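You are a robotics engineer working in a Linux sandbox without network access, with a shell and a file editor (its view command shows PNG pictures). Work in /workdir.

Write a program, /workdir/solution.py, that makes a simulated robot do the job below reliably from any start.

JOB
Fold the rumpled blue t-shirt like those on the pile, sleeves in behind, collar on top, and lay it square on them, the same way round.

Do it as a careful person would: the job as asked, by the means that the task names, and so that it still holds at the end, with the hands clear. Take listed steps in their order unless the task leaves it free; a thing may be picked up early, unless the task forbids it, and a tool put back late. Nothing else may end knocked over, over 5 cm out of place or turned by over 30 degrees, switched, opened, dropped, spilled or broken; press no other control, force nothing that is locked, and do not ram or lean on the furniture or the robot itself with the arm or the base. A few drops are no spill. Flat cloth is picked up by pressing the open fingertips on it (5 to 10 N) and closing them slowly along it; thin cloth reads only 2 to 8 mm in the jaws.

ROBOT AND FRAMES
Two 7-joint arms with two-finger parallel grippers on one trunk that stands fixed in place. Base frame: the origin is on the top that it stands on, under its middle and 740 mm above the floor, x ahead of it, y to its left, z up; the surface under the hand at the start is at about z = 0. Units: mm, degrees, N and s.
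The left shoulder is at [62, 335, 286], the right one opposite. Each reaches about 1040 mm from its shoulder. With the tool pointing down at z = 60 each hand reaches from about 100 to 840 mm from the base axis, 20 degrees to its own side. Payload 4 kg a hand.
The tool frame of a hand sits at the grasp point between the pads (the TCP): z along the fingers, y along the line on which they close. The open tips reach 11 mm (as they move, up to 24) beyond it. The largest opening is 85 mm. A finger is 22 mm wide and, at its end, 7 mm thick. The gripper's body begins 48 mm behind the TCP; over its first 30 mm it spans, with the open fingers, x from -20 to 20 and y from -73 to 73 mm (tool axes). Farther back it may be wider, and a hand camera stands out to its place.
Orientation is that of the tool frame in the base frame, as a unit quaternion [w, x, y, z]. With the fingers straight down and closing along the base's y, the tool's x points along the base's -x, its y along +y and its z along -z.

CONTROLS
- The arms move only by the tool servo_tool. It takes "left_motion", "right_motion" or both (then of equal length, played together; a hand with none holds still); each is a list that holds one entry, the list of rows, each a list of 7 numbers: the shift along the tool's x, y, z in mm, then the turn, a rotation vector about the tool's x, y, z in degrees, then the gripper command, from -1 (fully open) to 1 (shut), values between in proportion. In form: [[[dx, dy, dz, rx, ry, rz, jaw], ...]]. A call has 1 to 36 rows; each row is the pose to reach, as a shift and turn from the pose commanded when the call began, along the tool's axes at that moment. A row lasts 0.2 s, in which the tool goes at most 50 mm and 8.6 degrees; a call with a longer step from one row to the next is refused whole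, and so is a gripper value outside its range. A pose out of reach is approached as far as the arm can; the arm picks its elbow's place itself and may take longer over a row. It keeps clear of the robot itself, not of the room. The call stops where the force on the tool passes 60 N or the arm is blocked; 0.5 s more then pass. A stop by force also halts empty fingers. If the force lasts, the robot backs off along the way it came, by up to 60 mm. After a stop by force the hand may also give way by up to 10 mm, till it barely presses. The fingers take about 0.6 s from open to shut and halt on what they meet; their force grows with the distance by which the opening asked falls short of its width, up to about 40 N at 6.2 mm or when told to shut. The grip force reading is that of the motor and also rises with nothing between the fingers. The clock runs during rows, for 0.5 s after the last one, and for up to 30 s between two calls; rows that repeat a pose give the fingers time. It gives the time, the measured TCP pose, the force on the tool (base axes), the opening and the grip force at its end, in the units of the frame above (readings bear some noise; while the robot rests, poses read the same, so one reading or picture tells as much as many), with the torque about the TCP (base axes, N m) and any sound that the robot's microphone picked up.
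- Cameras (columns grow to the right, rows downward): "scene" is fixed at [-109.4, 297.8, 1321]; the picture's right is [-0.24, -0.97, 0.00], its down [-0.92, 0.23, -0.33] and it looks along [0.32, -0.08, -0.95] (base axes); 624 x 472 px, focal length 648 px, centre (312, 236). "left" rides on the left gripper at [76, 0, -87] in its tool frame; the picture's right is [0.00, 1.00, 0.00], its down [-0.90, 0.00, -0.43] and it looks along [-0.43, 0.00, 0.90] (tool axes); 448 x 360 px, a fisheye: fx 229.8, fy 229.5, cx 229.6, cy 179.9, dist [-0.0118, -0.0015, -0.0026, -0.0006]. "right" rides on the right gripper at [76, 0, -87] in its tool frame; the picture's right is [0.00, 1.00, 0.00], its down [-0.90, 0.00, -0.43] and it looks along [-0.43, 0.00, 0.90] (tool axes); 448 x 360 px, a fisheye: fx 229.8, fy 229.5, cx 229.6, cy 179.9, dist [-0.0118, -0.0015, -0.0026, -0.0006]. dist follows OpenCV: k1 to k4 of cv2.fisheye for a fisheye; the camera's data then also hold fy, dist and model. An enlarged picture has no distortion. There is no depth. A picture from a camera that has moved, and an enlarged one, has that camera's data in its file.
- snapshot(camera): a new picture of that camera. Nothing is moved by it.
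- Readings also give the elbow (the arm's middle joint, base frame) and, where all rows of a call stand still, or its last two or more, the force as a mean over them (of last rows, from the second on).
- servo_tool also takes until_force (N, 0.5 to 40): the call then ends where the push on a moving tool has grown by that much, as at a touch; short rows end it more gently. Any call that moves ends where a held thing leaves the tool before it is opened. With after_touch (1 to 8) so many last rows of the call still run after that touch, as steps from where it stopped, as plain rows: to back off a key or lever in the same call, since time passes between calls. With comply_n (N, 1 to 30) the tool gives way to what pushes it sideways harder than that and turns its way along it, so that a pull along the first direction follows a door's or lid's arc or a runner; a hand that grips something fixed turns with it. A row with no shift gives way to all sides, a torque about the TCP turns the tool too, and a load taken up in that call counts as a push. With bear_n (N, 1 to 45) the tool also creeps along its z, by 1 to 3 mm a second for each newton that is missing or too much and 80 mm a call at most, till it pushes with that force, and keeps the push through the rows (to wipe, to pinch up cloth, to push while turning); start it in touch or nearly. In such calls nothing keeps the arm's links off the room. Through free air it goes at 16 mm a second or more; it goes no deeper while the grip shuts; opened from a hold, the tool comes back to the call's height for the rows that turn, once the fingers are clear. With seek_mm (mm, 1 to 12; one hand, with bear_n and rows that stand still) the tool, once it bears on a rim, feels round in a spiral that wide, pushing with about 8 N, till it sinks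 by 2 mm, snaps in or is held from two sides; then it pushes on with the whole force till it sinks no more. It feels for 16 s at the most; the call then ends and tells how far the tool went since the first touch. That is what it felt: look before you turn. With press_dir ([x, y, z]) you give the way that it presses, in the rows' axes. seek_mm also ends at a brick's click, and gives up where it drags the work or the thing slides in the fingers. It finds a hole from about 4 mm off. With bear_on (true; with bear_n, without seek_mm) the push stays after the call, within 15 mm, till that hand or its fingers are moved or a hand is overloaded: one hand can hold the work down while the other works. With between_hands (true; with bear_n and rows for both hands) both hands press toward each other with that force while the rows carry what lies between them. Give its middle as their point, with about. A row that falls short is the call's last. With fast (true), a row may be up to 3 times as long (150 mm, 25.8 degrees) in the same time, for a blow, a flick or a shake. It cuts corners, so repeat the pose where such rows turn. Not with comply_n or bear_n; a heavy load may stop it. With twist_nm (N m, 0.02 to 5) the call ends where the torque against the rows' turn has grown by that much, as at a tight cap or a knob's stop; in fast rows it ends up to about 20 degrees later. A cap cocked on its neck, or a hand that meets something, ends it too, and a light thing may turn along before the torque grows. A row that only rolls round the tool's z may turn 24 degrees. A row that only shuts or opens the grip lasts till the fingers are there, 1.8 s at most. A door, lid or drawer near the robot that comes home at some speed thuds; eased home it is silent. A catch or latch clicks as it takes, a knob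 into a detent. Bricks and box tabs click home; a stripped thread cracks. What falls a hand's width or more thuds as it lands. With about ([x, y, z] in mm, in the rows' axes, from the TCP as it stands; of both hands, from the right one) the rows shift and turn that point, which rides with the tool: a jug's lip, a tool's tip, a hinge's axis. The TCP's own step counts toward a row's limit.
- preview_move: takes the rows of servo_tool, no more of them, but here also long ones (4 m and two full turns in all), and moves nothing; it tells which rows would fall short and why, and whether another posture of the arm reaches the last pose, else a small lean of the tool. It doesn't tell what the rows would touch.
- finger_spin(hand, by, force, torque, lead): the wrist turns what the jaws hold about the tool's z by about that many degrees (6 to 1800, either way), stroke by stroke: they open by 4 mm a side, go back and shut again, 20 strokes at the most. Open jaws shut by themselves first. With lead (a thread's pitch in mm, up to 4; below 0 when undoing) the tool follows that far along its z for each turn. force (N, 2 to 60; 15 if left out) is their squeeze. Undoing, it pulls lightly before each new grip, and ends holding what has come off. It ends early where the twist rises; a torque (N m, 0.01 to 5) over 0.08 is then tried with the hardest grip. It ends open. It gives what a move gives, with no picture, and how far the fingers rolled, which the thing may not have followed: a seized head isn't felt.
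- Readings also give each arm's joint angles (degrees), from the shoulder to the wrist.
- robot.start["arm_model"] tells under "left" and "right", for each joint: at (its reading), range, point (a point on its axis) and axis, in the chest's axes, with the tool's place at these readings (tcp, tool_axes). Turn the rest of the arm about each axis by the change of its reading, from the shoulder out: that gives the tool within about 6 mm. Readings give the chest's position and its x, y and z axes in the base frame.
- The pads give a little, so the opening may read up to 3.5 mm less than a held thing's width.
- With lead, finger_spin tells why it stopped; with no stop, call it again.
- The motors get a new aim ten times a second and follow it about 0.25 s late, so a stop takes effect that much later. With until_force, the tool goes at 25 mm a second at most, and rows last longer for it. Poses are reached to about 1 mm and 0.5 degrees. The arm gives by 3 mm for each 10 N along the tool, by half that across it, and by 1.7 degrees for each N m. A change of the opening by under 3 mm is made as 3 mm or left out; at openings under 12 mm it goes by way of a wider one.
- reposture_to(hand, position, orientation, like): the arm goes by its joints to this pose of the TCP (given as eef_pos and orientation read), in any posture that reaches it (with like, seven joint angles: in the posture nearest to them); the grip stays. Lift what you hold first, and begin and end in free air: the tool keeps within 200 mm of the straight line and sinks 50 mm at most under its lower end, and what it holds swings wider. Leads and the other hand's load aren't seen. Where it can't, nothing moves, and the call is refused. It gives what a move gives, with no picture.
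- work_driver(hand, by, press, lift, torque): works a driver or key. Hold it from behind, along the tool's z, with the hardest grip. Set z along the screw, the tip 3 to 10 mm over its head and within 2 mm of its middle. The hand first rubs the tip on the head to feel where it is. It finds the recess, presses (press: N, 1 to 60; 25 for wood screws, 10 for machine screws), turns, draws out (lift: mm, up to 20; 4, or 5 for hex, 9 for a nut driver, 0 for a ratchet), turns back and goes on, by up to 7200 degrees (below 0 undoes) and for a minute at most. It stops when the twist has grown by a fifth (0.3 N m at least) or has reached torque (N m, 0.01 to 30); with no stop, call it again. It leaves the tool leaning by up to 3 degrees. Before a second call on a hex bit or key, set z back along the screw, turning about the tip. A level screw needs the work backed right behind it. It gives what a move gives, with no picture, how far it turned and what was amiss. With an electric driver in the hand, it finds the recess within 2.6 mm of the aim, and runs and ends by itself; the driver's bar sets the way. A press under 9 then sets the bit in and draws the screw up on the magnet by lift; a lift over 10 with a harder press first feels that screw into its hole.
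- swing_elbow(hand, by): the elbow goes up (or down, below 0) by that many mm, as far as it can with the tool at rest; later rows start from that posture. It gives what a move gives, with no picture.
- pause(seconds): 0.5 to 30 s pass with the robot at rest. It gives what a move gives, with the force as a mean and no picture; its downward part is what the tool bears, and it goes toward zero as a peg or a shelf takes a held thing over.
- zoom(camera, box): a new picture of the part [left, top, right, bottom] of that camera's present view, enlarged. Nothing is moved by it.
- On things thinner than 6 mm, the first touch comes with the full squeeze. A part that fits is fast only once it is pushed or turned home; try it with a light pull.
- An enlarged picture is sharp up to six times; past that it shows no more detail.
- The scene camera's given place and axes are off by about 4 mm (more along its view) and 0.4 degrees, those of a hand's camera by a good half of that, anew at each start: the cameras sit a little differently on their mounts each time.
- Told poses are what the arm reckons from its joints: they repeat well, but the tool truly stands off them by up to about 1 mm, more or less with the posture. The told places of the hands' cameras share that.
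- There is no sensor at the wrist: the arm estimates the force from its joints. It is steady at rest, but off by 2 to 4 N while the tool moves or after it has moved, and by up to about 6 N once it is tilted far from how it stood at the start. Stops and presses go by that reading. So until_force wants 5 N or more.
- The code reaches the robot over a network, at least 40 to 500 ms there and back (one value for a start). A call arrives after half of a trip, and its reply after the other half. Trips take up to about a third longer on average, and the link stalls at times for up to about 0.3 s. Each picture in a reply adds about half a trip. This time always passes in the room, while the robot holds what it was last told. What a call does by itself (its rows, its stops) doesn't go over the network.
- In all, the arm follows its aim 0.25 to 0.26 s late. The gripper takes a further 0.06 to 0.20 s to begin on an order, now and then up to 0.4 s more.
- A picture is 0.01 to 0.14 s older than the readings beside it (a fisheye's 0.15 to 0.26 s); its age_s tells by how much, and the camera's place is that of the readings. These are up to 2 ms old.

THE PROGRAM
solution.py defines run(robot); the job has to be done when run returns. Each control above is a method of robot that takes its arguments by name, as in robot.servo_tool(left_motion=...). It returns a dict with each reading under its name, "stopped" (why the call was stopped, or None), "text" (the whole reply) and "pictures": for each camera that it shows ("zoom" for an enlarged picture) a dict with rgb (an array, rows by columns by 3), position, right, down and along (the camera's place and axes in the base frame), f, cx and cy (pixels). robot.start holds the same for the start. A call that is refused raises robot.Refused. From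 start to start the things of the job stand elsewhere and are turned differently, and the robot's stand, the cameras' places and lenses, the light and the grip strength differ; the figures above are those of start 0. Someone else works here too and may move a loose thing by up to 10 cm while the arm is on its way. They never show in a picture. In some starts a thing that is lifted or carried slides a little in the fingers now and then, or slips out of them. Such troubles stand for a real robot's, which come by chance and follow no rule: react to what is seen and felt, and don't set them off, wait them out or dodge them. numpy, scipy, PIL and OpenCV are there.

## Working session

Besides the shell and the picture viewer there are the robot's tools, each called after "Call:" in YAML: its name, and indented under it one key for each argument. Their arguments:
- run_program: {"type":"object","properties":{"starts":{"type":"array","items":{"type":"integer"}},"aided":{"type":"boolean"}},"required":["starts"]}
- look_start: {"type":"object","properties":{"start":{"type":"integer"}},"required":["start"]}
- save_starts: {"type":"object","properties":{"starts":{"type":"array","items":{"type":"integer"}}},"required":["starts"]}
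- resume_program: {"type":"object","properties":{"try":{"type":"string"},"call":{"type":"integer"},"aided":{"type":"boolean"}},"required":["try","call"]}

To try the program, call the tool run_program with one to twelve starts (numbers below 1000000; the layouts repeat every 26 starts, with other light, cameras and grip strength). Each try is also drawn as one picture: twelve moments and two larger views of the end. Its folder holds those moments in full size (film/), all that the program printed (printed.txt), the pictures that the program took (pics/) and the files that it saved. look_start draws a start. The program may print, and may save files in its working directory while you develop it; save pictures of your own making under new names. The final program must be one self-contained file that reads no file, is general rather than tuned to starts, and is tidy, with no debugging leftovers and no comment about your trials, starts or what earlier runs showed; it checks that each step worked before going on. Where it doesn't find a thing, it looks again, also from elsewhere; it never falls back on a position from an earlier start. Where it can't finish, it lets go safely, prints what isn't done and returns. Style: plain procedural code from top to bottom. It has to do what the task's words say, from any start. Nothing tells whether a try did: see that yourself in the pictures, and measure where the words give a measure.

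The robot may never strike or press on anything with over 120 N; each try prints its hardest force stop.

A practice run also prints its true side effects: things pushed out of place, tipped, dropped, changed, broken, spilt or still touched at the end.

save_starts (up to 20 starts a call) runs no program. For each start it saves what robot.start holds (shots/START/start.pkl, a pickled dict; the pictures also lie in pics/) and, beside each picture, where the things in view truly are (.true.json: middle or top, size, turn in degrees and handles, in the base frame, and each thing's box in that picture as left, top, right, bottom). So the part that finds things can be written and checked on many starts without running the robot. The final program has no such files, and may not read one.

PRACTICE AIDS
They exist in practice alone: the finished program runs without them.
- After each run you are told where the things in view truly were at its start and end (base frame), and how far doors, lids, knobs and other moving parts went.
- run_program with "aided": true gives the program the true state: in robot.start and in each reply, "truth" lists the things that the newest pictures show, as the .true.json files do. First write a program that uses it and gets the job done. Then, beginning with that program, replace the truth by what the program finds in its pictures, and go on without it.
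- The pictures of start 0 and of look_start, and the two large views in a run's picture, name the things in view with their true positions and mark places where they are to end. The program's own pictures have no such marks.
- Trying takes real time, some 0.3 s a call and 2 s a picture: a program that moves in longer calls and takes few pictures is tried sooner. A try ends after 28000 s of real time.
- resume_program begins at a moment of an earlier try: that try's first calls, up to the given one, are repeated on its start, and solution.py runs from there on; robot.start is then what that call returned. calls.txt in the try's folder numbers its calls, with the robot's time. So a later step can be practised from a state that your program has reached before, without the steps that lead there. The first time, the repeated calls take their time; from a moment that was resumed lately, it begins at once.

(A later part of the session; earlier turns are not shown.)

Call:
run_program:
  starts: [1,6,7,12,20,2,4,0,9,21,5,23]

```text
start 1: the program ran to its end; ended at 294 s after 110 calls; force stops 0; side effects: none; picture: runs/016_start1/film.png
truly, at the start (base frame, mm): blue t-shirt middle [164.0, -104.0, 45.0], its own corners (two of the hem, then the upper outer ends) [[157.0, -114.0, 55.0], [246.0, -130.0, 1.0], [178.0, -126.0, 1.0], [216.0, 11.0, 1.0]], the middle of its top edge [184.0, -71.0, 4.0], 13% lying open; folded blue t-shirt middle [498.0, -450.0, 29.0], turned -28.0 degrees; folded blue t-shirt middle [500.0, -436.0, 9.0], turned -30.0 degrees
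truly, at the end (base frame, mm): blue t-shirt middle [197.0, -110.0, 15.0], its own corners (two of the hem, then the upper outer ends) [[183.0, -429.0, 15.0], [413.0, -249.0, 2.0], [139.0, 151.0, 40.0], [371.0, -114.0, 2.0]], the middle of its top edge [117.0, 154.0, 51.0], 36% lying open; blank steel bracket middle [516.0, 587.0, 168.0], turned 147.0 degrees; sanding stone middle [622.0, 438.0, 177.0], turned 140.0 degrees; cardboard sheet middle [624.0, 680.0, 162.0], turned 135.0 degrees; felt dauber middle [693.0, 608.0, 201.0], turned 135.0 degrees; folded blue t-shirt middle [498.0, -450.0, 29.0], turned -28.0 degrees; folded blue t-shirt middle [500.0, -436.0, 9.0], turned -30.0 degrees
EXC                                                         ^^^^^^^^^^^^^^^^^^^^^^^^^
TimeoutError: CAP

start 6: the program ran to its end; ended at 255 s after 87 calls; force stops 0; side effects: none; picture: runs/016_start6/film.png
truly, at the start (base frame, mm): blue t-shirt middle [136.0, -112.0, 45.0], its own corners (two of the hem, then the upper outer ends) [[129.0, -122.0, 55.0], [218.0, -139.0, 1.0], [150.0, -135.0, 1.0], [190.0, 2.0, 1.0]], the middle of its top edge [156.0, -79.0, 4.0], 13% lying open; folded blue t-shirt middle [441.0, -369.0, 29.0], turned -33.0 degrees; folded blue t-shirt middle [441.0, -350.0, 9.0], turned -35.0 degrees
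truly, at the end (base frame, mm): blue t-shirt middle [409.0, -268.0, 24.0], its own corners (two of the hem, then the upper outer ends) [[60.0, -15.0, 6.0], [475.0, -124.0, 2.0], [487.0, -652.0, 18.0], [567.0, 15.0, 4.0]], the middle of its top edge [653.0, -339.0, 18.0], 59% lying open; blank steel bracket middle [445.0, 587.0, 168.0], turned 147.0 degrees; sanding stone middle [552.0, 438.0, 177.0], turned 140.0 degrees; felt dauber middle [622.0, 608.0, 201.0], turned 135.0 degrees; cardboard sheet middle [553.0, 680.0, 162.0], turned 135.0 degrees; folded blue t-shirt middle [441.0, -369.0, 29.0], turned -33.0 degrees; folded blue t-shirt middle [441.0, -350.0, 9.0], turned -35.0 degrees
EXC                                                         ^^^^^^^^^^^^^^^^^^^^^^^^^
TimeoutError: CAP

start 7: the program ran to its end; ended at 374 s after 139 calls; force stops 0; side effects: none; picture: runs/016_start7/film.png
truly, at the start (base frame, mm): blue t-shirt middle [191.0, -79.0, 45.0], its own corners (two of the hem, then the upper outer ends) [[182.0, -86.0, 55.0], [261.0, -130.0, 2.0], [197.0, -105.0, 1.0], [277.0, 13.0, 1.0]], the middle of its top edge [221.0, -54.0, 4.0], 13% lying open; folded blue t-shirt middle [493.0, -412.0, 29.0], turned -56.0 degrees; folded blue t-shirt middle [503.0, -399.0, 9.0], turned -58.0 degrees
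truly, at the end (base frame, mm): blue t-shirt middle [495.0, -419.0, 50.0], its own corners (two of the hem, then the upper outer ends) [[592.0, -336.0, 41.0], [679.0, -413.0, 41.0], [549.0, -408.0, 40.0], [553.0, -421.0, 54.0]], the middle of its top edge [645.0, -307.0, 41.0], 31% lying open; blank steel bracket middle [516.0, 587.0, 168.0], turned 147.0 degrees; sanding stone middle [622.0, 438.0, 177.0], turned 140.0 degrees; cardboard sheet middle [624.0, 680.0, 162.0], turned 135.0 degrees; felt dauber middle [693.0, 608.0, 201.0], turned 135.0 degrees; folded blue t-shirt middle [493.0, -412.0, 29.0], turned -56.0 degrees; folded blue t-shirt middle [503.0, -399.0, 9.0], turned -58.0 degrees

start 12: the program ran to its end; ended at 208 s after 87 calls; force stops 0; side effects: none; picture: runs/016_start12/film.png
truly, at the start (base frame, mm): blue t-shirt middle [211.0, -77.0, 45.0], its own corners (two of the hem, then the upper outer ends) [[208.0, -89.0, 55.0], [298.0, -81.0, 2.0], [231.0, -96.0, 1.0], [232.0, 47.0, 1.0]], the middle of its top edge [222.0, -40.0, 4.0], 13% lying open; folded blue t-shirt middle [506.0, -375.0, 29.0], turned -50.0 degrees; folded blue t-shirt middle [520.0, -366.0, 9.0], turned -53.0 degrees
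truly, at the end (base frame, mm): blue t-shirt middle [497.0, -384.0, 51.0], its own corners (two of the hem, then the upper outer ends) [[595.0, -267.0, 41.0], [635.0, -356.0, 41.0], [549.0, -375.0, 40.0], [557.0, -372.0, 62.0]], the middle of its top edge [638.0, -265.0, 41.0], 30% lying open; blank steel bracket middle [516.0, 587.0, 168.0], turned 147.0 degrees; sanding stone middle [622.0, 438.0, 177.0], turned 140.0 degrees; folded blue t-shirt middle [506.0, -375.0, 29.0], turned -50.0 degrees; cardboard sheet middle [624.0, 680.0, 162.0], turned 135.0 degrees; felt dauber middle [693.0, 608.0, 201.0], turned 135.0 degrees; folded blue t-shirt middle [520.0, -366.0, 9.0], turned -53.0 degrees

start 20: the program ran to its end; ended at 267 s after 93 calls; force stops 0; side effects: none; picture: runs/016_start20/film.png
truly, at the start (base frame, mm): blue t-shirt middle [132.0, -112.0, 45.0], its own corners (two of the hem, then the upper outer ends) [[124.0, -121.0, 55.0], [211.0, -145.0, 2.0], [144.0, -136.0, 1.0], [194.0, -3.0, 1.0]], the middle of its top edge [155.0, -81.0, 4.0], 13% lying open; folded blue t-shirt middle [467.0, -420.0, 29.0], turned -31.0 degrees; folded blue t-shirt middle [468.0, -403.0, 9.0], turned -33.0 degrees
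truly, at the end (base frame, mm): blue t-shirt middle [364.0, -114.0, 15.0], its own corners (two of the hem, then the upper outer ends) [[442.0, -487.0, 45.0], [706.0, -140.0, 14.0], [309.0, 230.0, 16.0], [84.0, -247.0, 2.0]], the middle of its top edge [272.0, 36.0, 13.0], 67% lying open; folded blue t-shirt middle [467.0, -420.0, 29.0], turned -31.0 degrees; folded blue t-shirt middle [468.0, -403.0, 9.0], turned -33.0 degrees
EXC                                                         ^^^^^^^^^^^^^^^^^^^^^^^^^
TimeoutError: CAP

start 2: the program ran to its end; ended at 242 s after 90 calls; force stops 0; side effects: crew shirt on the floor; picture: runs/016_start2/film.png
truly, at the start (base frame, mm): blue t-shirt middle [332.0, -387.0, 45.0], its own corners (two of the hem, then the upper outer ends) [[344.0, -389.0, 55.0], [320.0, -302.0, 2.0], [347.0, -365.0, 1.0], [207.0, -390.0, 1.0]], the middle of its top edge [294.0, -384.0, 4.0], 13% lying open; folded blue t-shirt middle [383.0, 169.0, 29.0], turned 104.0 degrees; folded blue t-shirt middle [371.0, 158.0, 9.0], turned 101.0 degrees
truly, at the end (base frame, mm): blue t-shirt middle [809.0, -220.0, -726.0], its own corners (two of the hem, then the upper outer ends) [[641.0, -140.0, -738.0], [711.0, -319.0, -733.0], [1113.0, -344.0, -711.0], [686.0, -309.0, -733.0]], the middle of its top edge [907.0, -396.0, -738.0], 36% lying open
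Not done: I can't find the shirt.

start 4: the program ran to its end; ended at 219 s after 83 calls; force stops 0; side effects: none; picture: runs/016_start4/film.png
truly, at the start (base frame, mm): blue t-shirt middle [402.0, -306.0, 45.0], its own corners (two of the hem, then the upper outer ends) [[414.0, -306.0, 55.0], [384.0, -221.0, 2.0], [415.0, -282.0, 1.0], [277.0, -317.0, 1.0]], the middle of its top edge [364.0, -304.0, 4.0], 13% lying open; folded blue t-shirt middle [377.0, 154.0, 29.0], turned 95.0 degrees; folded blue t-shirt middle [362.0, 145.0, 9.0], turned 92.0 degrees
truly, at the end (base frame, mm): blue t-shirt middle [391.0, 162.0, 51.0], its own corners (two of the hem, then the upper outer ends) [[279.0, 138.0, 41.0], [249.0, 227.0, 47.0], [334.0, 140.0, 40.0], [341.0, 188.0, 49.0]], the middle of its top edge [197.0, 144.0, 41.0], 31% lying open; folded blue t-shirt middle [377.0, 154.0, 29.0], turned 95.0 degrees; folded blue t-shirt middle [362.0, 145.0, 9.0], turned 92.0 degrees

start 0: the program ran to its end; ended at 423 s after 141 calls; force stops 0; side effects: none; picture: runs/016_start0/film.png
truly, at the start (base frame, mm): blue t-shirt middle [232.0, 141.0, 45.0], its own corners (two of the hem, then the upper outer ends) [[221.0, 144.0, 55.0], [229.0, 54.0, 1.0], [214.0, 121.0, 1.0], [356.0, 121.0, 1.0]], the middle of its top edge [269.0, 130.0, 4.0], 13% lying open
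truly, at the end (base frame, mm): blue t-shirt middle [388.0, 83.0, 8.0], its own corners (two of the hem, then the upper outer ends) [[159.0, 24.0, 12.0], [565.0, 252.0, 6.0], [491.0, 335.0, 9.0], [153.0, -59.0, 1.0]], the middle of its top edge [232.0, 228.0, 2.0], 55% lying open; sanding stone middle [721.0, -340.0, 177.0], turned 50.0 degrees
EXC                                                         ^^^^^^^^^^^^^^^^^^^^^^^^^
TimeoutError: CAP

start 9: the program ran to its end; ended at 452 s after 162 calls; force stops 0; side effects: none; picture: runs/016_start9/film.png
truly, at the start (base frame, mm): blue t-shirt middle [172.0, 158.0, 45.0], its own corners (two of the hem, then the upper outer ends) [[167.0, 169.0, 55.0], [108.0, 100.0, 2.0], [145.0, 157.0, 1.0], [245.0, 55.0, 1.0]], the middle of its top edge [190.0, 124.0, 4.0], 13% lying open
truly, at the end (base frame, mm): blue t-shirt middle [-290.0, -211.0, 51.0], its own corners (two of the hem, then the upper outer ends) [[-172.0, -275.0, 40.0], [-240.0, -353.0, 41.0], [-271.0, -248.0, 45.0], [-260.0, -275.0, 48.0]], the middle of its top edge [-159.0, -339.0, 41.0], 31% lying open; folded blue t-shirt middle [-276.0, -214.0, 29.0], turned -129.0 degrees; folded blue t-shirt middle [-257.0, -215.0, 9.0], turned -131.0 degrees

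start 21: the program ran to its end; ended at 363 s after 137 calls; force stops 0; side effects: none; picture: runs/016_start21/film.png
truly, at the start (base frame, mm): blue t-shirt middle [257.0, -150.0, 45.0], its own corners (two of the hem, then the upper outer ends) [[265.0, -140.0, 55.0], [178.0, -116.0, 2.0], [246.0, -126.0, 1.0], [194.0, -258.0, 1.0]], the middle of its top edge [234.0, -181.0, 4.0], 13% lying open
truly, at the end (base frame, mm): blue t-shirt middle [231.0, -175.0, 7.0], its own corners (two of the hem, then the upper outer ends) [[256.0, -564.0, 2.0], [384.0, -362.0, 8.0], [175.0, 105.0, 35.0], [484.0, -187.0, 1.0]], the middle of its top edge [229.0, 88.0, 6.0], 57% lying open
EXC                                                         ^^^^^^^^^^^^^^^^^^^^^^^^^
TimeoutError: CAP

start 5: the program ran to its end; ended at 303 s after 107 calls; force stops 0; side effects: none; picture: runs/016_start5/film.png
truly, at the start (base frame, mm): blue t-shirt middle [205.0, -102.0, 45.0], its own corners (two of the hem, then the upper outer ends) [[194.0, -103.0, 55.0], [241.0, -180.0, 2.0], [198.0, -127.0, 1.0], [325.0, -63.0, 1.0]], the middle of its top edge [243.0, -95.0, 4.0], 13% lying open; sanding stone middle [850.0, -30.0, 177.0], turned 95.0 degrees
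truly, at the end (base frame, mm): blue t-shirt middle [302.0, -18.0, 9.0], its own corners (two of the hem, then the upper outer ends) [[194.0, -229.0, 2.0], [296.0, 218.0, 10.0], [270.0, 255.0, 1.0], [179.0, -210.0, 9.0]], the middle of its top edge [79.0, 19.0, 2.0], 54% lying open
EXC                                                         ^^^^^^^^^^^^^^^^^^^^^^^^^
TimeoutError: CAP

start 23: the program ran to its end; ended at 329 s after 104 calls; force stops 0; side effects: none; picture: runs/016_start23/film.png
truly, at the start (base frame, mm): blue t-shirt middle [174.0, -49.0, 45.0], its own corners (two of the hem, then the upper outer ends) [[162.0, -48.0, 55.0], [189.0, -134.0, 2.0], [161.0, -72.0, 1.0], [300.0, -42.0, 1.0]], the middle of its top edge [213.0, -52.0, 4.0], 13% lying open; sanding stone middle [850.0, -30.0, 177.0], turned 95.0 degrees
truly, at the end (base frame, mm): blue t-shirt middle [300.0, -288.0, 25.0], its own corners (two of the hem, then the upper outer ends) [[175.0, 8.0, 6.0], [233.0, -95.0, 20.0], [392.0, -220.0, 12.0], [254.0, -368.0, 1.0]], the middle of its top edge [378.0, -389.0, 3.0], 27% lying open
EXC                                                         ^^^^^^^^^^^^^^^^^^^^^^^^^
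TimeoutError: CAP
```

```bash
cd /workdir; cp -r src src_016; cat tools/seq.py tools/fin.py; for s in 1 6 7 12 20 2; do echo "=== $s"; grep -v "^  [0-9]* \(t \|snap\|zoom\)" runs/016_start$s/log.txt | grep -v "^pile\|^ends\|^table\|^tail\|^{\|^Traceback\|^  File\|^    " | cut -c1-170; done
```

```text
# seq.py RUN starts... : plan views of every look at the shirt, one row a start
import sys; sys.path[:0]=['/workdir/tools']
from looks import *
def looks(d):
    L=open(d+'/log.txt').read().split('\n'); fs={c:sorted(glob.glob(d+f'/pics/*_{c}.png'))[1:] for c in('left','right','scene')}; k={c:0 for c in fs}; out=[]; last=None
    for j,l in enumerate(L):
        m=re.match(r'\s+(\d+) snap (\w+)',l)
        if not m: continue
        c=m.group(2); f=fs[c][k[c]] if k[c]<len(fs[c]) else None; k[c]+=1
        if c!='scene': last=(f,int(m.group(1)))
        elif last and last[1]==int(m.group(1))-1:
            what=next((x for x in L[j+1:] if re.match('heap|corner|lay flat|length fold|side fold|final|Trace',x)),'end')
            out.append((last[0],what.split()[0],last[1]))
    return out
if __name__=='__main__':
    rows=[]
    for i in sys.argv[2:]:
        rows.append([(draw(f,int(i),200,55 if w=='final' else 5,S.pile_box()[0][0] if 0 else (complex(*LAY[str(int(i)%26)]['pile'][0]) if w=='final' else None)),f'{i}.{n} {w}') for f,w,n in looks(f'/workdir/runs/{sys.argv[1]}_start{i}')[1:] if f])
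    n=max(map(len,rows)); z=np.zeros((400,400,3),np.uint8)
    flat=[x for r in rows for x in r+[(z,'')]*(n-len(r))]
    mont([x[0] for x in flat],n,'/workdir/view/a.png',min(1,1900/400/n),[x[1] for x in flat])
# fin.py RUN starts... : the doubled shirt in its own frame and the packet in the pile's frame, 1 px = 1 mm
import sys; sys.path[:0]=['/workdir/tools']
from seq import *
def framed(p,frame,z,half=300,top=110,bot=490):
    P=S.place(frame,(top-np.arange(top+bot))[:,None]+1j*(half-np.arange(2*half)))
    c,r,seen=S.pixels(p,P,z); im=cv2.remap(np.ascontiguousarray(p['rgb'][...,::-1]),c,r,cv2.INTER_CUBIC)
    im=np.clip(im*1.35,0,255).astype(np.uint8); im[~seen]//=2
    q=lambda a:(int(half-a.imag),int(top-a.real))
    o=np.r_[S.top_edge(np.linspace(-143,143,41)),-364+143j,-364-143j]
    for a in np.r_[o,np.arange(-364,-30,12)+143j,np.arange(-364,-30,12)-143j,-364+1j*np.arange(-143,143,12)]: cv2.circle(im,q(a),1,(0,255,255),-1)
    return im
def frames(d,key):
    return [(complex(int(m[1]),int(m[2])),S.turn(float(m[3]))) for m in re.finditer(key+r' \[(-?\d+),(-?\d+)\]@(-?[\d.]+)',open(d+'/log.txt').read())]
if __name__=='__main__':
    ims=[];lab=[]
    for i in sys.argv[2:]:
        d=f'/workdir/runs/{sys.argv[1]}_start{i}'; Ls=looks(d); F={'length':frames(d,'length fold'),'side':frames(d,'side fold')}; pl=frames(d,'\npile')[-1]
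        for w in('length','side','final'):
            f=[x for x in Ls if x[1]==w]
            if not f: ims.append(np.zeros((600,600,3),np.uint8)); lab.append(''); continue
            ims.append(framed(load(f[-1][0]),F[w][-1] if w in F else (pl[0]+182*pl[1],pl[1]),60 if w=='final' else 6)); lab.append(f'{i} {w}')
    mont(ims,3 if len(ims)<=9 else 6,'/workdir/view/a.png',1 if len(ims)<=9 else 0.55,lab)
=== 1
weighed left {(1, 'left'): 9, (1, 'right'): 1361, (-1, 'left'): 120, (-1, 'right'): 1764} {1: 47, -1: 122} {1: 277, -1: 182}
heap right [173,-102]
trail right [170,70]@-71.0 cost 58
tip [152,-92] hang 425
trail left [456,-74]@159.0 cost 81
tip [383,-83] hang 755
spread left [286,-272]@-150.5 -1 cost 68
   OFF right [-3,5,0] 0.5 []
taut 825 from 645, grips 2
   OFF right [0,-7,1] 0.5 []
yoke [388,0]@71.7 miss 2.5 next 9.4 filled 1.00 dip 14 chord 123 [[-31,-129],[-30,129]] 0
shoulders cost 0  -1.0
lay flat [388,0]@71.7 down [[563,-149],[163,-22]] [[-92,220],[-92,-220]] to [176,-350]@-130.0 cost 170
   OFF left [-1,1,-4] 0.1 []
   OFF left [5,-2,0] 0.3 ["stopped in row 9 (right hand): the force on the tool changed by as much as was asked; the commanded pose now lies on the row's line, as far alo
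   OFF right [-5,3,-4] 0.4 ["stopped in row 9 (right hand): the force on the tool changed by as much as was asked; the commanded pose now lies on the row's line, as far a
taut 498 from 425, grips 439
run 540
print [264,-205]@-125.7 389 [-12,12] [-64,98] -0.18
yoke [234,-288]@-127.1 miss 14.0 next 14.1 filled 1.00 dip 5 chord 127 [[-2,-138],[9,137]] [-100,-12]
yoke [338,-345]@-98.0 miss 11.5 next 14.1 filled 1.00 dip 14 chord 77 [[-41,-101],[-70,65]] [-134,-72]
print [265,-206]@-127.3 429 [-12,12] [-66,99] -0.19
expected flat [176,-350]@-130.0 None None
corner left [85,-25] [40,-45] left
trail left [456,-74]@159.0 cost 83
tip [365,17] hang 718
trail right [274,138]@-85.5 cost 58
tip [220,83] hang 766
spread left [282,-276]@-150.5 -1 cost 68
   OFF right [3,4,-2] 0.8 []
   OFF left [15,-26,-2] 1.2 ["stopped in row 16 (left hand): the force on the tool changed by as much as was asked; the commanded pose now lies on the row's line, as far 
   OFF right [-15,27,0] 3.0 ["stopped in row 16 (left hand): the force on the tool changed by as much as was asked; the commanded pose now lies on the row's line, as far 
taut 777 from 654, grips 2
   OFF right [1,-6,0] 0.6 []
yoke [200,40]@60.4 miss 7.3 next 11.3 filled 0.96 dip 22 chord 91 [[0,-119],[-48,97]] 0
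shoulders cost 0  -1.0
lay flat [200,40]@60.4 down [[382,-72],[80,34]] [[-92,216],[-47,-138]] to [60,-14]@162.5 cost 291
   steered 6 ['[0,-1]', '[0,0]']
   OFF left [2,0,-5] 0.5 []
taut 418 from 316, grips 357
run 620
   OFF left [32,-7,31] 6.8 ["right hand out of reach, approached as far as the arm can: row 25 (row 25: the arm would meet the robot's body; short by 4.0 mm and 1.0 degre
   OFF right [42,-16,31] 21.1 ["right hand out of reach, approached as far as the arm can: row 25 (row 25: the arm would meet the robot's body; short by 4.0 mm and 1.0 de
yoke [165,-210]@154.5 miss 11.4 next 11.9 filled 1.00 dip 18 chord 153 [[36,-142],[2,151]] [-119,-44]
yoke [166,-201]@155.3 miss 11.6 next 12.2 filled 1.00 dip 18 chord 152 [[36,-141],[9,149]] [-121,-34]
expected flat [60,-14]@162.5 None None
corner left [200,110] [290,228] left
trail left [456,-74]@159.0 cost 82
tip [342,-5] hang 705
trail right [274,138]@-85.5 cost 59
tip [275,-18] hang 689
spread left [142,-158]@-178.0 -1 cost 48
   OFF left [2,-41,-3] 1.5 ["stopped in row 13 (left hand): the force on the tool changed by as much as was asked; the commanded pose now lies on the row's line, as far a
   OFF right [-4,39,-2] 2.0 ["stopped in row 13 (left hand): the force on the tool changed by as much as was asked; the commanded pose now lies on the row's line, as far 
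taut 683 from 579, grips 2
   OFF right [-1,-5,1] 0.5 []
yoke [397,-189]@20.0 miss 8.8 next 12.7 filled 0.96 dip 12 chord 127 [[-70,-88],[-15,136]] 0
yoke [395,-189]@20.3 miss 9.7 next 12.1 filled 0.96 dip 10 chord 122 [[-70,-87],[-13,134]] 0
TimeoutError: CAP

=== 6
weighed left {(1, 'left'): 2, (1, 'right'): 1374, (-1, 'left'): 24, (-1, 'right'): 1505} {1: 223, -1: 556} {1: 450, -1: 624}
heap right [146,-108]
trail right [252,122]@-82.0 cost 71
tip [159,-26] hang 434
trail left [452,-74]@159.0 cost 147
tip [370,-82] hang 749
spread left [284,-338]@-145.5 -1 cost 38
   OFF right [2,6,-1] 0.7 []
   OFF left [21,-31,-3] 1.5 ["stopped in row 15 (right hand): the force on the tool changed by as much as was asked; the commanded pose now lies on the row's line, as far
   OFF right [-21,32,1] 3.4 ["stopped in row 15 (right hand): the force on the tool changed by as much as was asked; the commanded pose now lies on the row's line, as far
taut 744 from 635, grips 2
   OFF right [4,-6,0] 0.7 []
   OFF left [-3,3,2] 0.3 []
corner right [82,-30] [73,-31] right
trail right [252,122]@-82.0 cost 70
   OFF right [2,-3,-5] 0.6 []
tip [204,8] hang 725
trail left [452,-74]@159.0 cost 146
tip [380,-32] hang 743
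spread left [284,-336]@-145.5 -1 cost 34
   OFF left [4,-1,-4] 0.7 []
   OFF left [7,-9,0] 0.7 ["stopped in row 20 (right hand): the force on the tool changed by as much as was asked; the commanded pose now lies on the row's line, as far al
   OFF right [-8,13,0] 0.6 ["stopped in row 20 (right hand): the force on the tool changed by as much as was asked; the commanded pose now lies on the row's line, as far 
taut 789 from 631, grips 2
   steered 37 ['[-28,-21]', '[1,0]']
   OFF left [9,3,1] 2.5 ["left hand out of reach, approached as far as the arm can: row 25 (row 25: the arm would meet the robot's body; short by 3.0 mm and 1.0 degrees)"
   OFF right [0,-4,-1] 0.8 ["left hand out of reach, approached as far as the arm can: row 25 (row 25: the arm would meet the robot's body; short by 3.0 mm and 1.0 degree
   OFF left [5,-2,-3] 0.9 []
yoke [197,-227]@-149.6 miss 10.4 next 11.6 filled 1.00 dip 30 chord 103 [[9,-126],[9,125]] 0
corner right [52,0] [61,-11] right
   OFF right [-1,-3,146] 0.3 ["right hand out of reach, approached as far as the arm can: row 11 (row 11: the arm would meet the robot's body; short by 32.0 mm and 0.0 de
TROUBLE the right arm fell short
yoke [488,-5]@113.6 miss 12.3 next 13.4 filled 0.82 dip -3 chord 137 [[-72,-75],[-34,114]] 0
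corner left [432,-42] False None
trail left [452,-74]@159.0 cost 139
tip [309,-47] hang 697
trail right [252,122]@-82.0 cost 69
tip [204,7] hang 725
   OFF left [-2,3,-3] 0.5 []
spread left [290,-316]@-143.5 -1 cost 18
   OFF left [2,1,-5] 0.4 []
taut 799 from 614, grips 2
   steered 42 ['[-27,-19]', '[0,0]']
   OFF left [7,5,8] 4.3 ["left hand out of reach, approached as far as the arm can: row 25 (row 25: the arm would meet the robot's body; short by 10.0 mm and 4.0 degrees)
   OFF right [-5,-2,3] 0.5 ["left hand out of reach, approached as far as the arm can: row 25 (row 25: the arm would meet the robot's body; short by 10.0 mm and 4.0 degre
yoke [490,-3]@115.6 miss 13.2 next 13.8 filled 0.85 dip -3 chord 134 [[-73,-75],[-29,113]] 0
TimeoutError: CAP

=== 7
weighed left {(1, 'left'): 8, (1, 'right'): 1206, (-1, 'left'): 136, (-1, 'right'): 1362} {1: 25, -1: 207} {1: 170, -1: 237}
PILE MOVED
heap right [197,-79]
trail right [274,138]@-85.5 cost 61
tip [207,-92] hang 369
   OFF left [-4,-1,3] 0.3 []
trail left [434,-122]@152.0 cost 75
tip [272,-70] hang 681
spread left [140,-166]@-177.5 -1 cost 56
   OFF left [2,0,-4] 0.4 []
taut 756 from 571, grips 2
   OFF left [-1,4,1] 0.4 []
   OFF right [1,-1,-5] 0.6 []
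yoke [283,127]@48.7 miss 5.8 next 9.6 filled 1.00 dip 16 chord 144 [[-33,-138],[18,139]] 0
yoke [283,127]@48.7 miss 5.8 next 9.6 filled 1.00 dip 16 chord 144 [[-33,-138],[18,139]] 0
shoulders cost 39  -1.0
lay flat [283,127]@48.7 down [[397,-84],[201,201]] [[-92,214],[-31,-103]] to [220,80]@131.0 cost 319
   OFF left [28,88,-310] 2.9 ['stopped in row 4 (left hand): the held thing left the tool; the commanded pose is now the measured one']
   OFF right [27,88,-310] 0.5 ['stopped in row 4 (left hand): the held thing left the tool; the commanded pose is now the measured one']
TROUBLE stopped in row 4 (left hand): the held thing left the tool; the commanded pose is now the measured one
corner left [245,-122] False None
trail left [434,-122]@152.0 cost 73
tip [472,-92] hang 815
trail right [274,138]@-85.5 cost 63
tip [286,89] hang 767
spread left [280,-266]@-150.0 -1 cost 59
   OFF left [3,-5,-3] 0.7 ["stopped in row 19 (right hand): the force on the tool changed by as much as was asked; the commanded pose now lies on the row's line, as far a
   OFF right [-2,10,-3] 0.7 ["stopped in row 19 (right hand): the force on the tool changed by as much as was asked; the commanded pose now lies on the row's line, as far
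taut 826 from 657, grips 2
   OFF right [-1,-6,1] 0.3 []
   OFF left [-3,2,2] 0.5 []
corner right [165,-62] [73,92] right
trail right [228,102]@-79.0 cost 59
   OFF right [1,-3,-3] 0.4 []
tip [214,1] hang 614
   OFF left [3,-2,2] 0.5 []
trail left [434,-122]@152.0 cost 75
tip [376,-107] hang 760
spread left [284,-262]@-150.0 -1 cost 57
   OFF right [3,1,-3] 0.3 []
   OFF left [6,-16,-1] 0.7 ["stopped in row 19 (left hand): the force on the tool changed by as much as was asked; the commanded pose now lies on the row's line, as far a
   OFF right [-8,18,0] 1.6 ["stopped in row 19 (left hand): the force on the tool changed by as much as was asked; the commanded pose now lies on the row's line, as far a
taut 799 from 651, grips 2
   OFF left [1,4,-1] 0.6 []
   OFF right [1,-8,2] 0.9 []
yoke [389,91]@65.1 miss 1.5 next 8.0 filled 1.00 dip 17 chord 147 [[-24,-142],[-29,142]] 0
shoulders cost 0  -1.0
lay flat [389,91]@65.1 down [[563,-75],[149,111]] [[-92,220],[-92,-205]] to [158,-330]@-123.0 cost 224
   OFF right [-4,-1,-5] 0.3 []
   OFF left [20,-11,-3] 0.8 ["stopped in row 6 (right hand): the force on the tool changed by as much as was asked; the commanded pose now lies on the row's line, as far 
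   OFF right [-17,9,-2] 1.4 ["stopped in row 6 (right hand): the force on the tool changed by as much as was asked; the commanded pose now lies on the row's line, as far 
taut 464 from 441, grips 424
   steered 10 ['[4,-1]', '[0,0]']
run 560
print [259,-204]@-117.8 992 [-17,17] [-98,95] -0.32
yoke [99,5]@119.2 miss 12.9 next 13.1 filled 1.00 dip 24 chord 124 [[29,-131],[-26,129]] [-254,-51]
print [259,-204]@-117.8 992 [-17,17] [-98,95] -0.32
expected flat [158,-330]@-123.0 None ('[15,30]', 5)
waist [246,197] cost 0
length fold [176,-359]@-117.8 [[536,-154],[185,31]] [[0,223],[0,-174]] to [212,66]@139.5 cost 128
taut 436 from 401, grips 397
yoke [195,76]@137.1 miss 2.0 next 10.2 filled 1.00 dip 15 chord 145 [[-29,-140],[-29,138]] [-192,-3]
print [328,-46]@139.8 1015 [-18,17] [-101,101] 0.29
expected doubled [212,66]@139.5 ('[19,4]', -2) ('[15,11]', 0)
lengths 353 skew 1.4 [246,238]
side fold [194,72]@139.1 1 left cost 5 [[157,-93],[347,-258]] to [646,-310]@33.9 [[497,-231],[288,-371]]
   OFF left [6,-1,-1] 0.4 []
   OFF left [4,-3,-4] 0.1 ["stopped in row 3 (right hand): the force on the tool changed by as much as was asked; the commanded pose now lies on the row's line, as far al
   OFF right [-6,2,-1] 0.9 ["stopped in row 3 (right hand): the force on the tool changed by as much as was asked; the commanded pose now lies on the row's line, as far a
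taut 254 from 245, grips 251
   OFF right [1,-4,2] 0.8 []
   OFF left [-3,1,2] 0.5 []
print [507,-405]@36.7 1044 [-18,18] [-101,98] 0.28
final ('[5,7]', np.float64(2.8))
=== 12
weighed left {(1, 'left'): 5, (1, 'right'): 1209, (-1, 'left'): 101, (-1, 'right'): 1352} {1: 57, -1: 282} {1: 271, -1: 333}
heap right [212,-72]
trail right [274,138]@-85.5 cost 60
tip [295,-90] hang 366
trail left [434,-122]@152.0 cost 72
   OFF left [2,2,-4] 0.6 []
tip [367,-148] hang 768
spread left [280,-292]@-149.0 -1 cost 57
   OFF right [1,-2,-5] 0.3 []
   OFF left [12,-20,0] 0.9 ["stopped in row 17 (right hand): the force on the tool changed by as much as was asked; the commanded pose now lies on the row's line, as far 
   OFF right [-13,22,0] 2.6 ["stopped in row 17 (right hand): the force on the tool changed by as much as was asked; the commanded pose now lies on the row's line, as far
taut 797 from 661, grips 2
   steered 5 ['[-12,-6]', '[1,0]']
   OFF right [1,-4,1] 0.7 []
yoke [417,49]@73.9 miss 1.5 next 9.6 filled 1.00 dip 18 chord 146 [[-35,-139],[-31,140]] 0
shoulders cost 0  -1.0
lay flat [417,49]@73.9 down [[606,-100],[177,30]] [[-92,220],[-92,-220]] to [238,-314]@-114.5 cost 313
   OFF right [1,-1,-6] 0.8 []
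   OFF left [7,-1,-3] 0.1 ["stopped in row 8 (left hand): the force on the tool changed by as much as was asked; the commanded pose now lies on the row's line, as far alo
   OFF right [-5,3,1] 0.4 ["stopped in row 8 (left hand): the force on the tool changed by as much as was asked; the commanded pose now lies on the row's line, as far alo
taut 504 from 451, grips 439
   steered 14 ['[4,-1]', '[0,0]']
run 480
   steered 6 ['[6,-1]', '[0,0]']
PILE MOVED
print [331,-169]@-114.3 1083 [-18,18] [-99,97] -0.30
yoke [266,-294]@-95.6 miss 7.5 next 12.7 filled 1.00 dip 16 chord 144 [[-46,-129],[-53,125]] [-147,58]
print [331,-169]@-114.3 1083 [-18,18] [-99,97] -0.30
expected flat [238,-314]@-114.5 ('[-30,17]', 19) ('[6,24]', 0)
waist [234,214] cost 0
length fold [257,-329]@-114.3 [[593,-98],[227,68]] [[0,211],[0,-191]] to [200,78]@140.0 cost 204
   OFF right [3,-2,-7] 0.7 []
taut 447 from 412, grips 402
yoke [184,80]@138.3 miss 2.4 next 7.6 filled 1.00 dip 15 chord 147 [[-26,-143],[-28,141]] [-193,-6]
print [320,-36]@140.0 1064 [-18,18] [-101,102] 0.29
expected doubled [200,78]@140.0 ('[14,9]', -2) ('[11,10]', 0)
lengths 351 skew 1.0 [245,246]
side fold [184,78]@139.6 1 left cost 3 [[149,-87],[338,-248]] to [646,-255]@38.7 [[490,-189],[296,-345]]
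   OFF right [1,-2,-4] 0.5 []
   OFF left [5,-6,-3] 0.6 ["stopped in row 3 (right hand): the force on the tool changed by as much as was asked; the commanded pose now lies on the row's line, as far al
   OFF right [-4,5,-1] 0.6 ["stopped in row 3 (right hand): the force on the tool changed by as much as was asked; the commanded pose now lies on the row's line, as far a
taut 257 from 251, grips 249
print [511,-368]@40.0 1127 [-19,18] [-102,99] 0.27
final ('[-3,-1]', np.float64(1.3))
   OFF right [-2,-2,2] 1.1 []
=== 20
weighed left {(1, 'left'): 6, (1, 'right'): 1376, (-1, 'left'): 78, (-1, 'right'): 1591} {1: 99, -1: 323} {1: 367, -1: 411}
heap right [144,-109]
trail right [192,80]@-74.0 cost 59
tip [128,-66] hang 443
trail left [466,-62]@161.0 cost 93
tip [366,-52] hang 731
spread left [286,-326]@-144.0 -1 cost 35
   OFF left [3,-1,-3] 0.5 []
   OFF left [26,-36,0] 1.4 ["stopped in row 13 (right hand): the force on the tool changed by as much as was asked; the commanded pose now lies on the row's line, as far 
   OFF right [-25,38,-1] 3.9 ["stopped in row 13 (right hand): the force on the tool changed by as much as was asked; the commanded pose now lies on the row's line, as fa
taut 713 from 619, grips 2
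   OFF right [1,-4,0] 0.7 []
corner right [175,-118] [76,-38] right
trail right [192,80]@-74.0 cost 59
tip [242,9] hang 632
trail left [466,-62]@161.0 cost 90
tip [318,-8] hang 690
spread left [300,-312]@-139.0 -1 cost 20
   OFF left [12,-14,-3] 0.9 ["stopped in row 18 (right hand): the force on the tool changed by as much as was asked; the commanded pose now lies on the row's line, as far
   OFF right [-13,15,0] 1.5 ["stopped in row 18 (right hand): the force on the tool changed by as much as was asked; the commanded pose now lies on the row's line, as far
taut 726 from 580, grips 2
yoke [315,22]@133.1 miss 12.9 next 15.2 filled 0.82 dip 0 chord 119 [[-73,-68],[-35,107]] [-225,110]
corner right [90,-65] [62,-38] right
   OFF right [-5,-3,0] 0.4 []
trail right [192,80]@-74.0 cost 59
   OFF right [4,0,-3] 0.4 []
tip [246,-99] hang 666
trail left [466,-62]@161.0 cost 89
tip [406,-123] hang 776
spread left [278,-298]@-149.0 -1 cost 47
   OFF left [13,-21,-3] 1.1 ["stopped in row 16 (right hand): the force on the tool changed by as much as was asked; the commanded pose now lies on the row's line, as far
   OFF right [-16,24,1] 2.1 ["stopped in row 16 (right hand): the force on the tool changed by as much as was asked; the commanded pose now lies on the row's line, as far
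taut 797 from 666, grips 2
   steered 9 ['[-13,-7]', '[0,0]']
   OFF right [-1,-4,2] 0.5 []
yoke [289,1]@76.5 miss 1.8 next 8.4 filled 1.00 dip 17 chord 144 [[-30,-140],[-27,140]] 0
shoulders cost 0  -1.0
lay flat [289,1]@76.5 down [[491,-130],[138,-5]] [[-92,218],[-47,-140]] to [170,58]@138.5 cost 513
   OFF left [-1,-2,-4] 0.8 []
   OFF left [12,-4,0] 0.4 ["stopped in row 8 (right hand): the force on the tool changed by as much as was asked; the commanded pose now lies on the row's line, as far al
   OFF right [-11,3,-1] 1.1 ["stopped in row 8 (right hand): the force on the tool changed by as much as was asked; the commanded pose now lies on the row's line, as far 
taut 413 from 373, grips 360
   OFF left [-4,-6,-4] 1.0 []
   OFF right [-4,0,1] 0.7 []
run 520
   OFF left [5,4,0] 0.4 []
yoke [132,-284]@-107.4 miss 13.0 next 13.4 filled 0.87 dip 0 chord 103 [[-66,-83],[-42,90]] [-293,87]
print [293,-23]@146.3 798 [-17,17] [-89,83] 0.22
expected flat [170,58]@138.5 None None
TimeoutError: CAP

=== 2
weighed left {(1, 'left'): 57, (1, 'right'): 130, (-1, 'left'): 69, (-1, 'right'): 149} {1: 86, -1: 37} {1: 92, -1: 18}
heap right [326,-381]
trail right [362,-80]@-105.0 cost 85
tip [337,-172] hang 464
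trail left [434,-236]@144.5 cost 74
tip [320,-276] hang 750
spread left [154,-354]@-169.0 -1 cost 61
   OFF left [3,-1,-5] 0.6 []
   OFF left [0,-5,0] 0.7 ["stopped in row 20 (left hand): the force on the tool changed by as much as was asked; the commanded pose now lies on the row's line, as far alo
   OFF right [0,6,-1] 0.6 ["stopped in row 20 (left hand): the force on the tool changed by as much as was asked; the commanded pose now lies on the row's line, as far al
taut 813 from 638, grips 2
yoke [411,-97]@43.3 miss 4.5 next 10.0 filled 1.00 dip 9 chord 130 [[-33,-128],[-31,132]] 0
yoke [411,-97]@43.3 miss 4.5 next 10.0 filled 1.00 dip 9 chord 130 [[-33,-128],[-31,132]] 0
shoulders cost 0  -1.0
lay flat [411,-97]@43.3 down [[497,-312],[234,-34]] [[-92,220],[-70,-190]] to [54,-336]@169.5 cost 19
   OFF right [-1,-2,-4] 0.2 []
   OFF left [22,-21,-3] 0.8 ["stopped in row 6 (right hand): the force on the tool changed by as much as was asked; the commanded pose now lies on the row's line, as far 
   OFF right [-19,22,-2] 1.4 ["stopped in row 6 (right hand): the force on the tool changed by as much as was asked; the commanded pose now lies on the row's line, as far
taut 417 from 386, grips 410
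   OFF left [-4,-6,-5] 0.9 []
run 500
   OFF left [4,-1,0] 0.6 []
   OFF left [4,-2,0] 0.6 []
print [220,-335]@171.3 910 [-18,17] [-87,87] 0.33
yoke [325,-135]@60.0 miss 11.1 next 11.7 filled 1.00 dip 12 chord 110 [[13,-129],[-25,124]] [-228,-25]
print [222,-337]@170.6 909 [-18,17] [-88,87] 0.33
yoke [203,-138]@118.9 miss 11.4 next 13.5 filled 1.00 dip 25 chord 143 [[-64,-102],[-53,120]] [-198,72]
print [220,-336]@170.9 916 [-18,17] [-88,87] 0.33
yoke [331,-138]@60.0 miss 9.8 next 11.8 filled 1.00 dip 13 chord 112 [[14,-129],[-23,126]] [-229,-18]
yoke [331,-138]@60.0 miss 9.8 next 11.8 filled 1.00 dip 13 chord 112 [[14,-129],[-23,126]] [-229,-18]
print [220,-336]@170.9 916 [-18,17] [-88,87] 0.33
expected flat [54,-336]@169.5 None None
corner left [265,-115] [252,-68] left
trail left [434,-236]@144.5 cost 77
   OFF left [-1,-3,-3] 0.5 []
tip [378,-131] hang 725
   OFF right [4,-4,-2] 0.5 []
trail right [362,-80]@-105.0 cost 78
tip [368,-222] hang 705
spread left [202,-380]@-159.5 -1 cost 53
   OFF left [2,-7,-3] 0.8 ["stopped in row 19 (left hand): the force on the tool changed by as much as was asked; the commanded pose now lies on the row's line, as far al
   OFF right [-3,12,0] 1.1 ["stopped in row 19 (left hand): the force on the tool changed by as much as was asked; the commanded pose now lies on the row's line, as far a
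taut 760 from 595, grips 2
   OFF left [-2,5,0] 0.4 []
   OFF right [-1,-7,0] 0.7 []
yoke [142,-272]@168.1 miss 9.2 next 10.7 filled 0.95 dip 16 chord 105 [[31,-117],[-36,118]] 0
yoke [143,-273]@166.8 miss 7.1 next 11.0 filled 0.95 dip 18 chord 107 [[32,-119],[-41,116]] 0
shoulders cost 19  1.0
lay flat [143,-273]@166.8 down [[157,-161],[200,-488]] [[-41,121],[-92,-208]] to [712,-86]@24.0 cost 135
   OFF left [2,-3,4] 0.3 []
   OFF left [-2,0,-3] 0.5 []
   OFF left [0,-4,-1] 0.2 ["stopped in row 8 (right hand): the force on the tool changed by as much as was asked; the commanded pose now lies on the row's line, as far al
   OFF right [0,5,-3] 0.6 ["stopped in row 8 (right hand): the force on the tool changed by as much as was asked; the commanded pose now lies on the row's line, as far al
taut 377 from 318, grips 332
run 480
   OFF left [-1,4,1] 0.3 []
   OFF right [-1,-5,-1] 0.3 []
PILE MOVED
```

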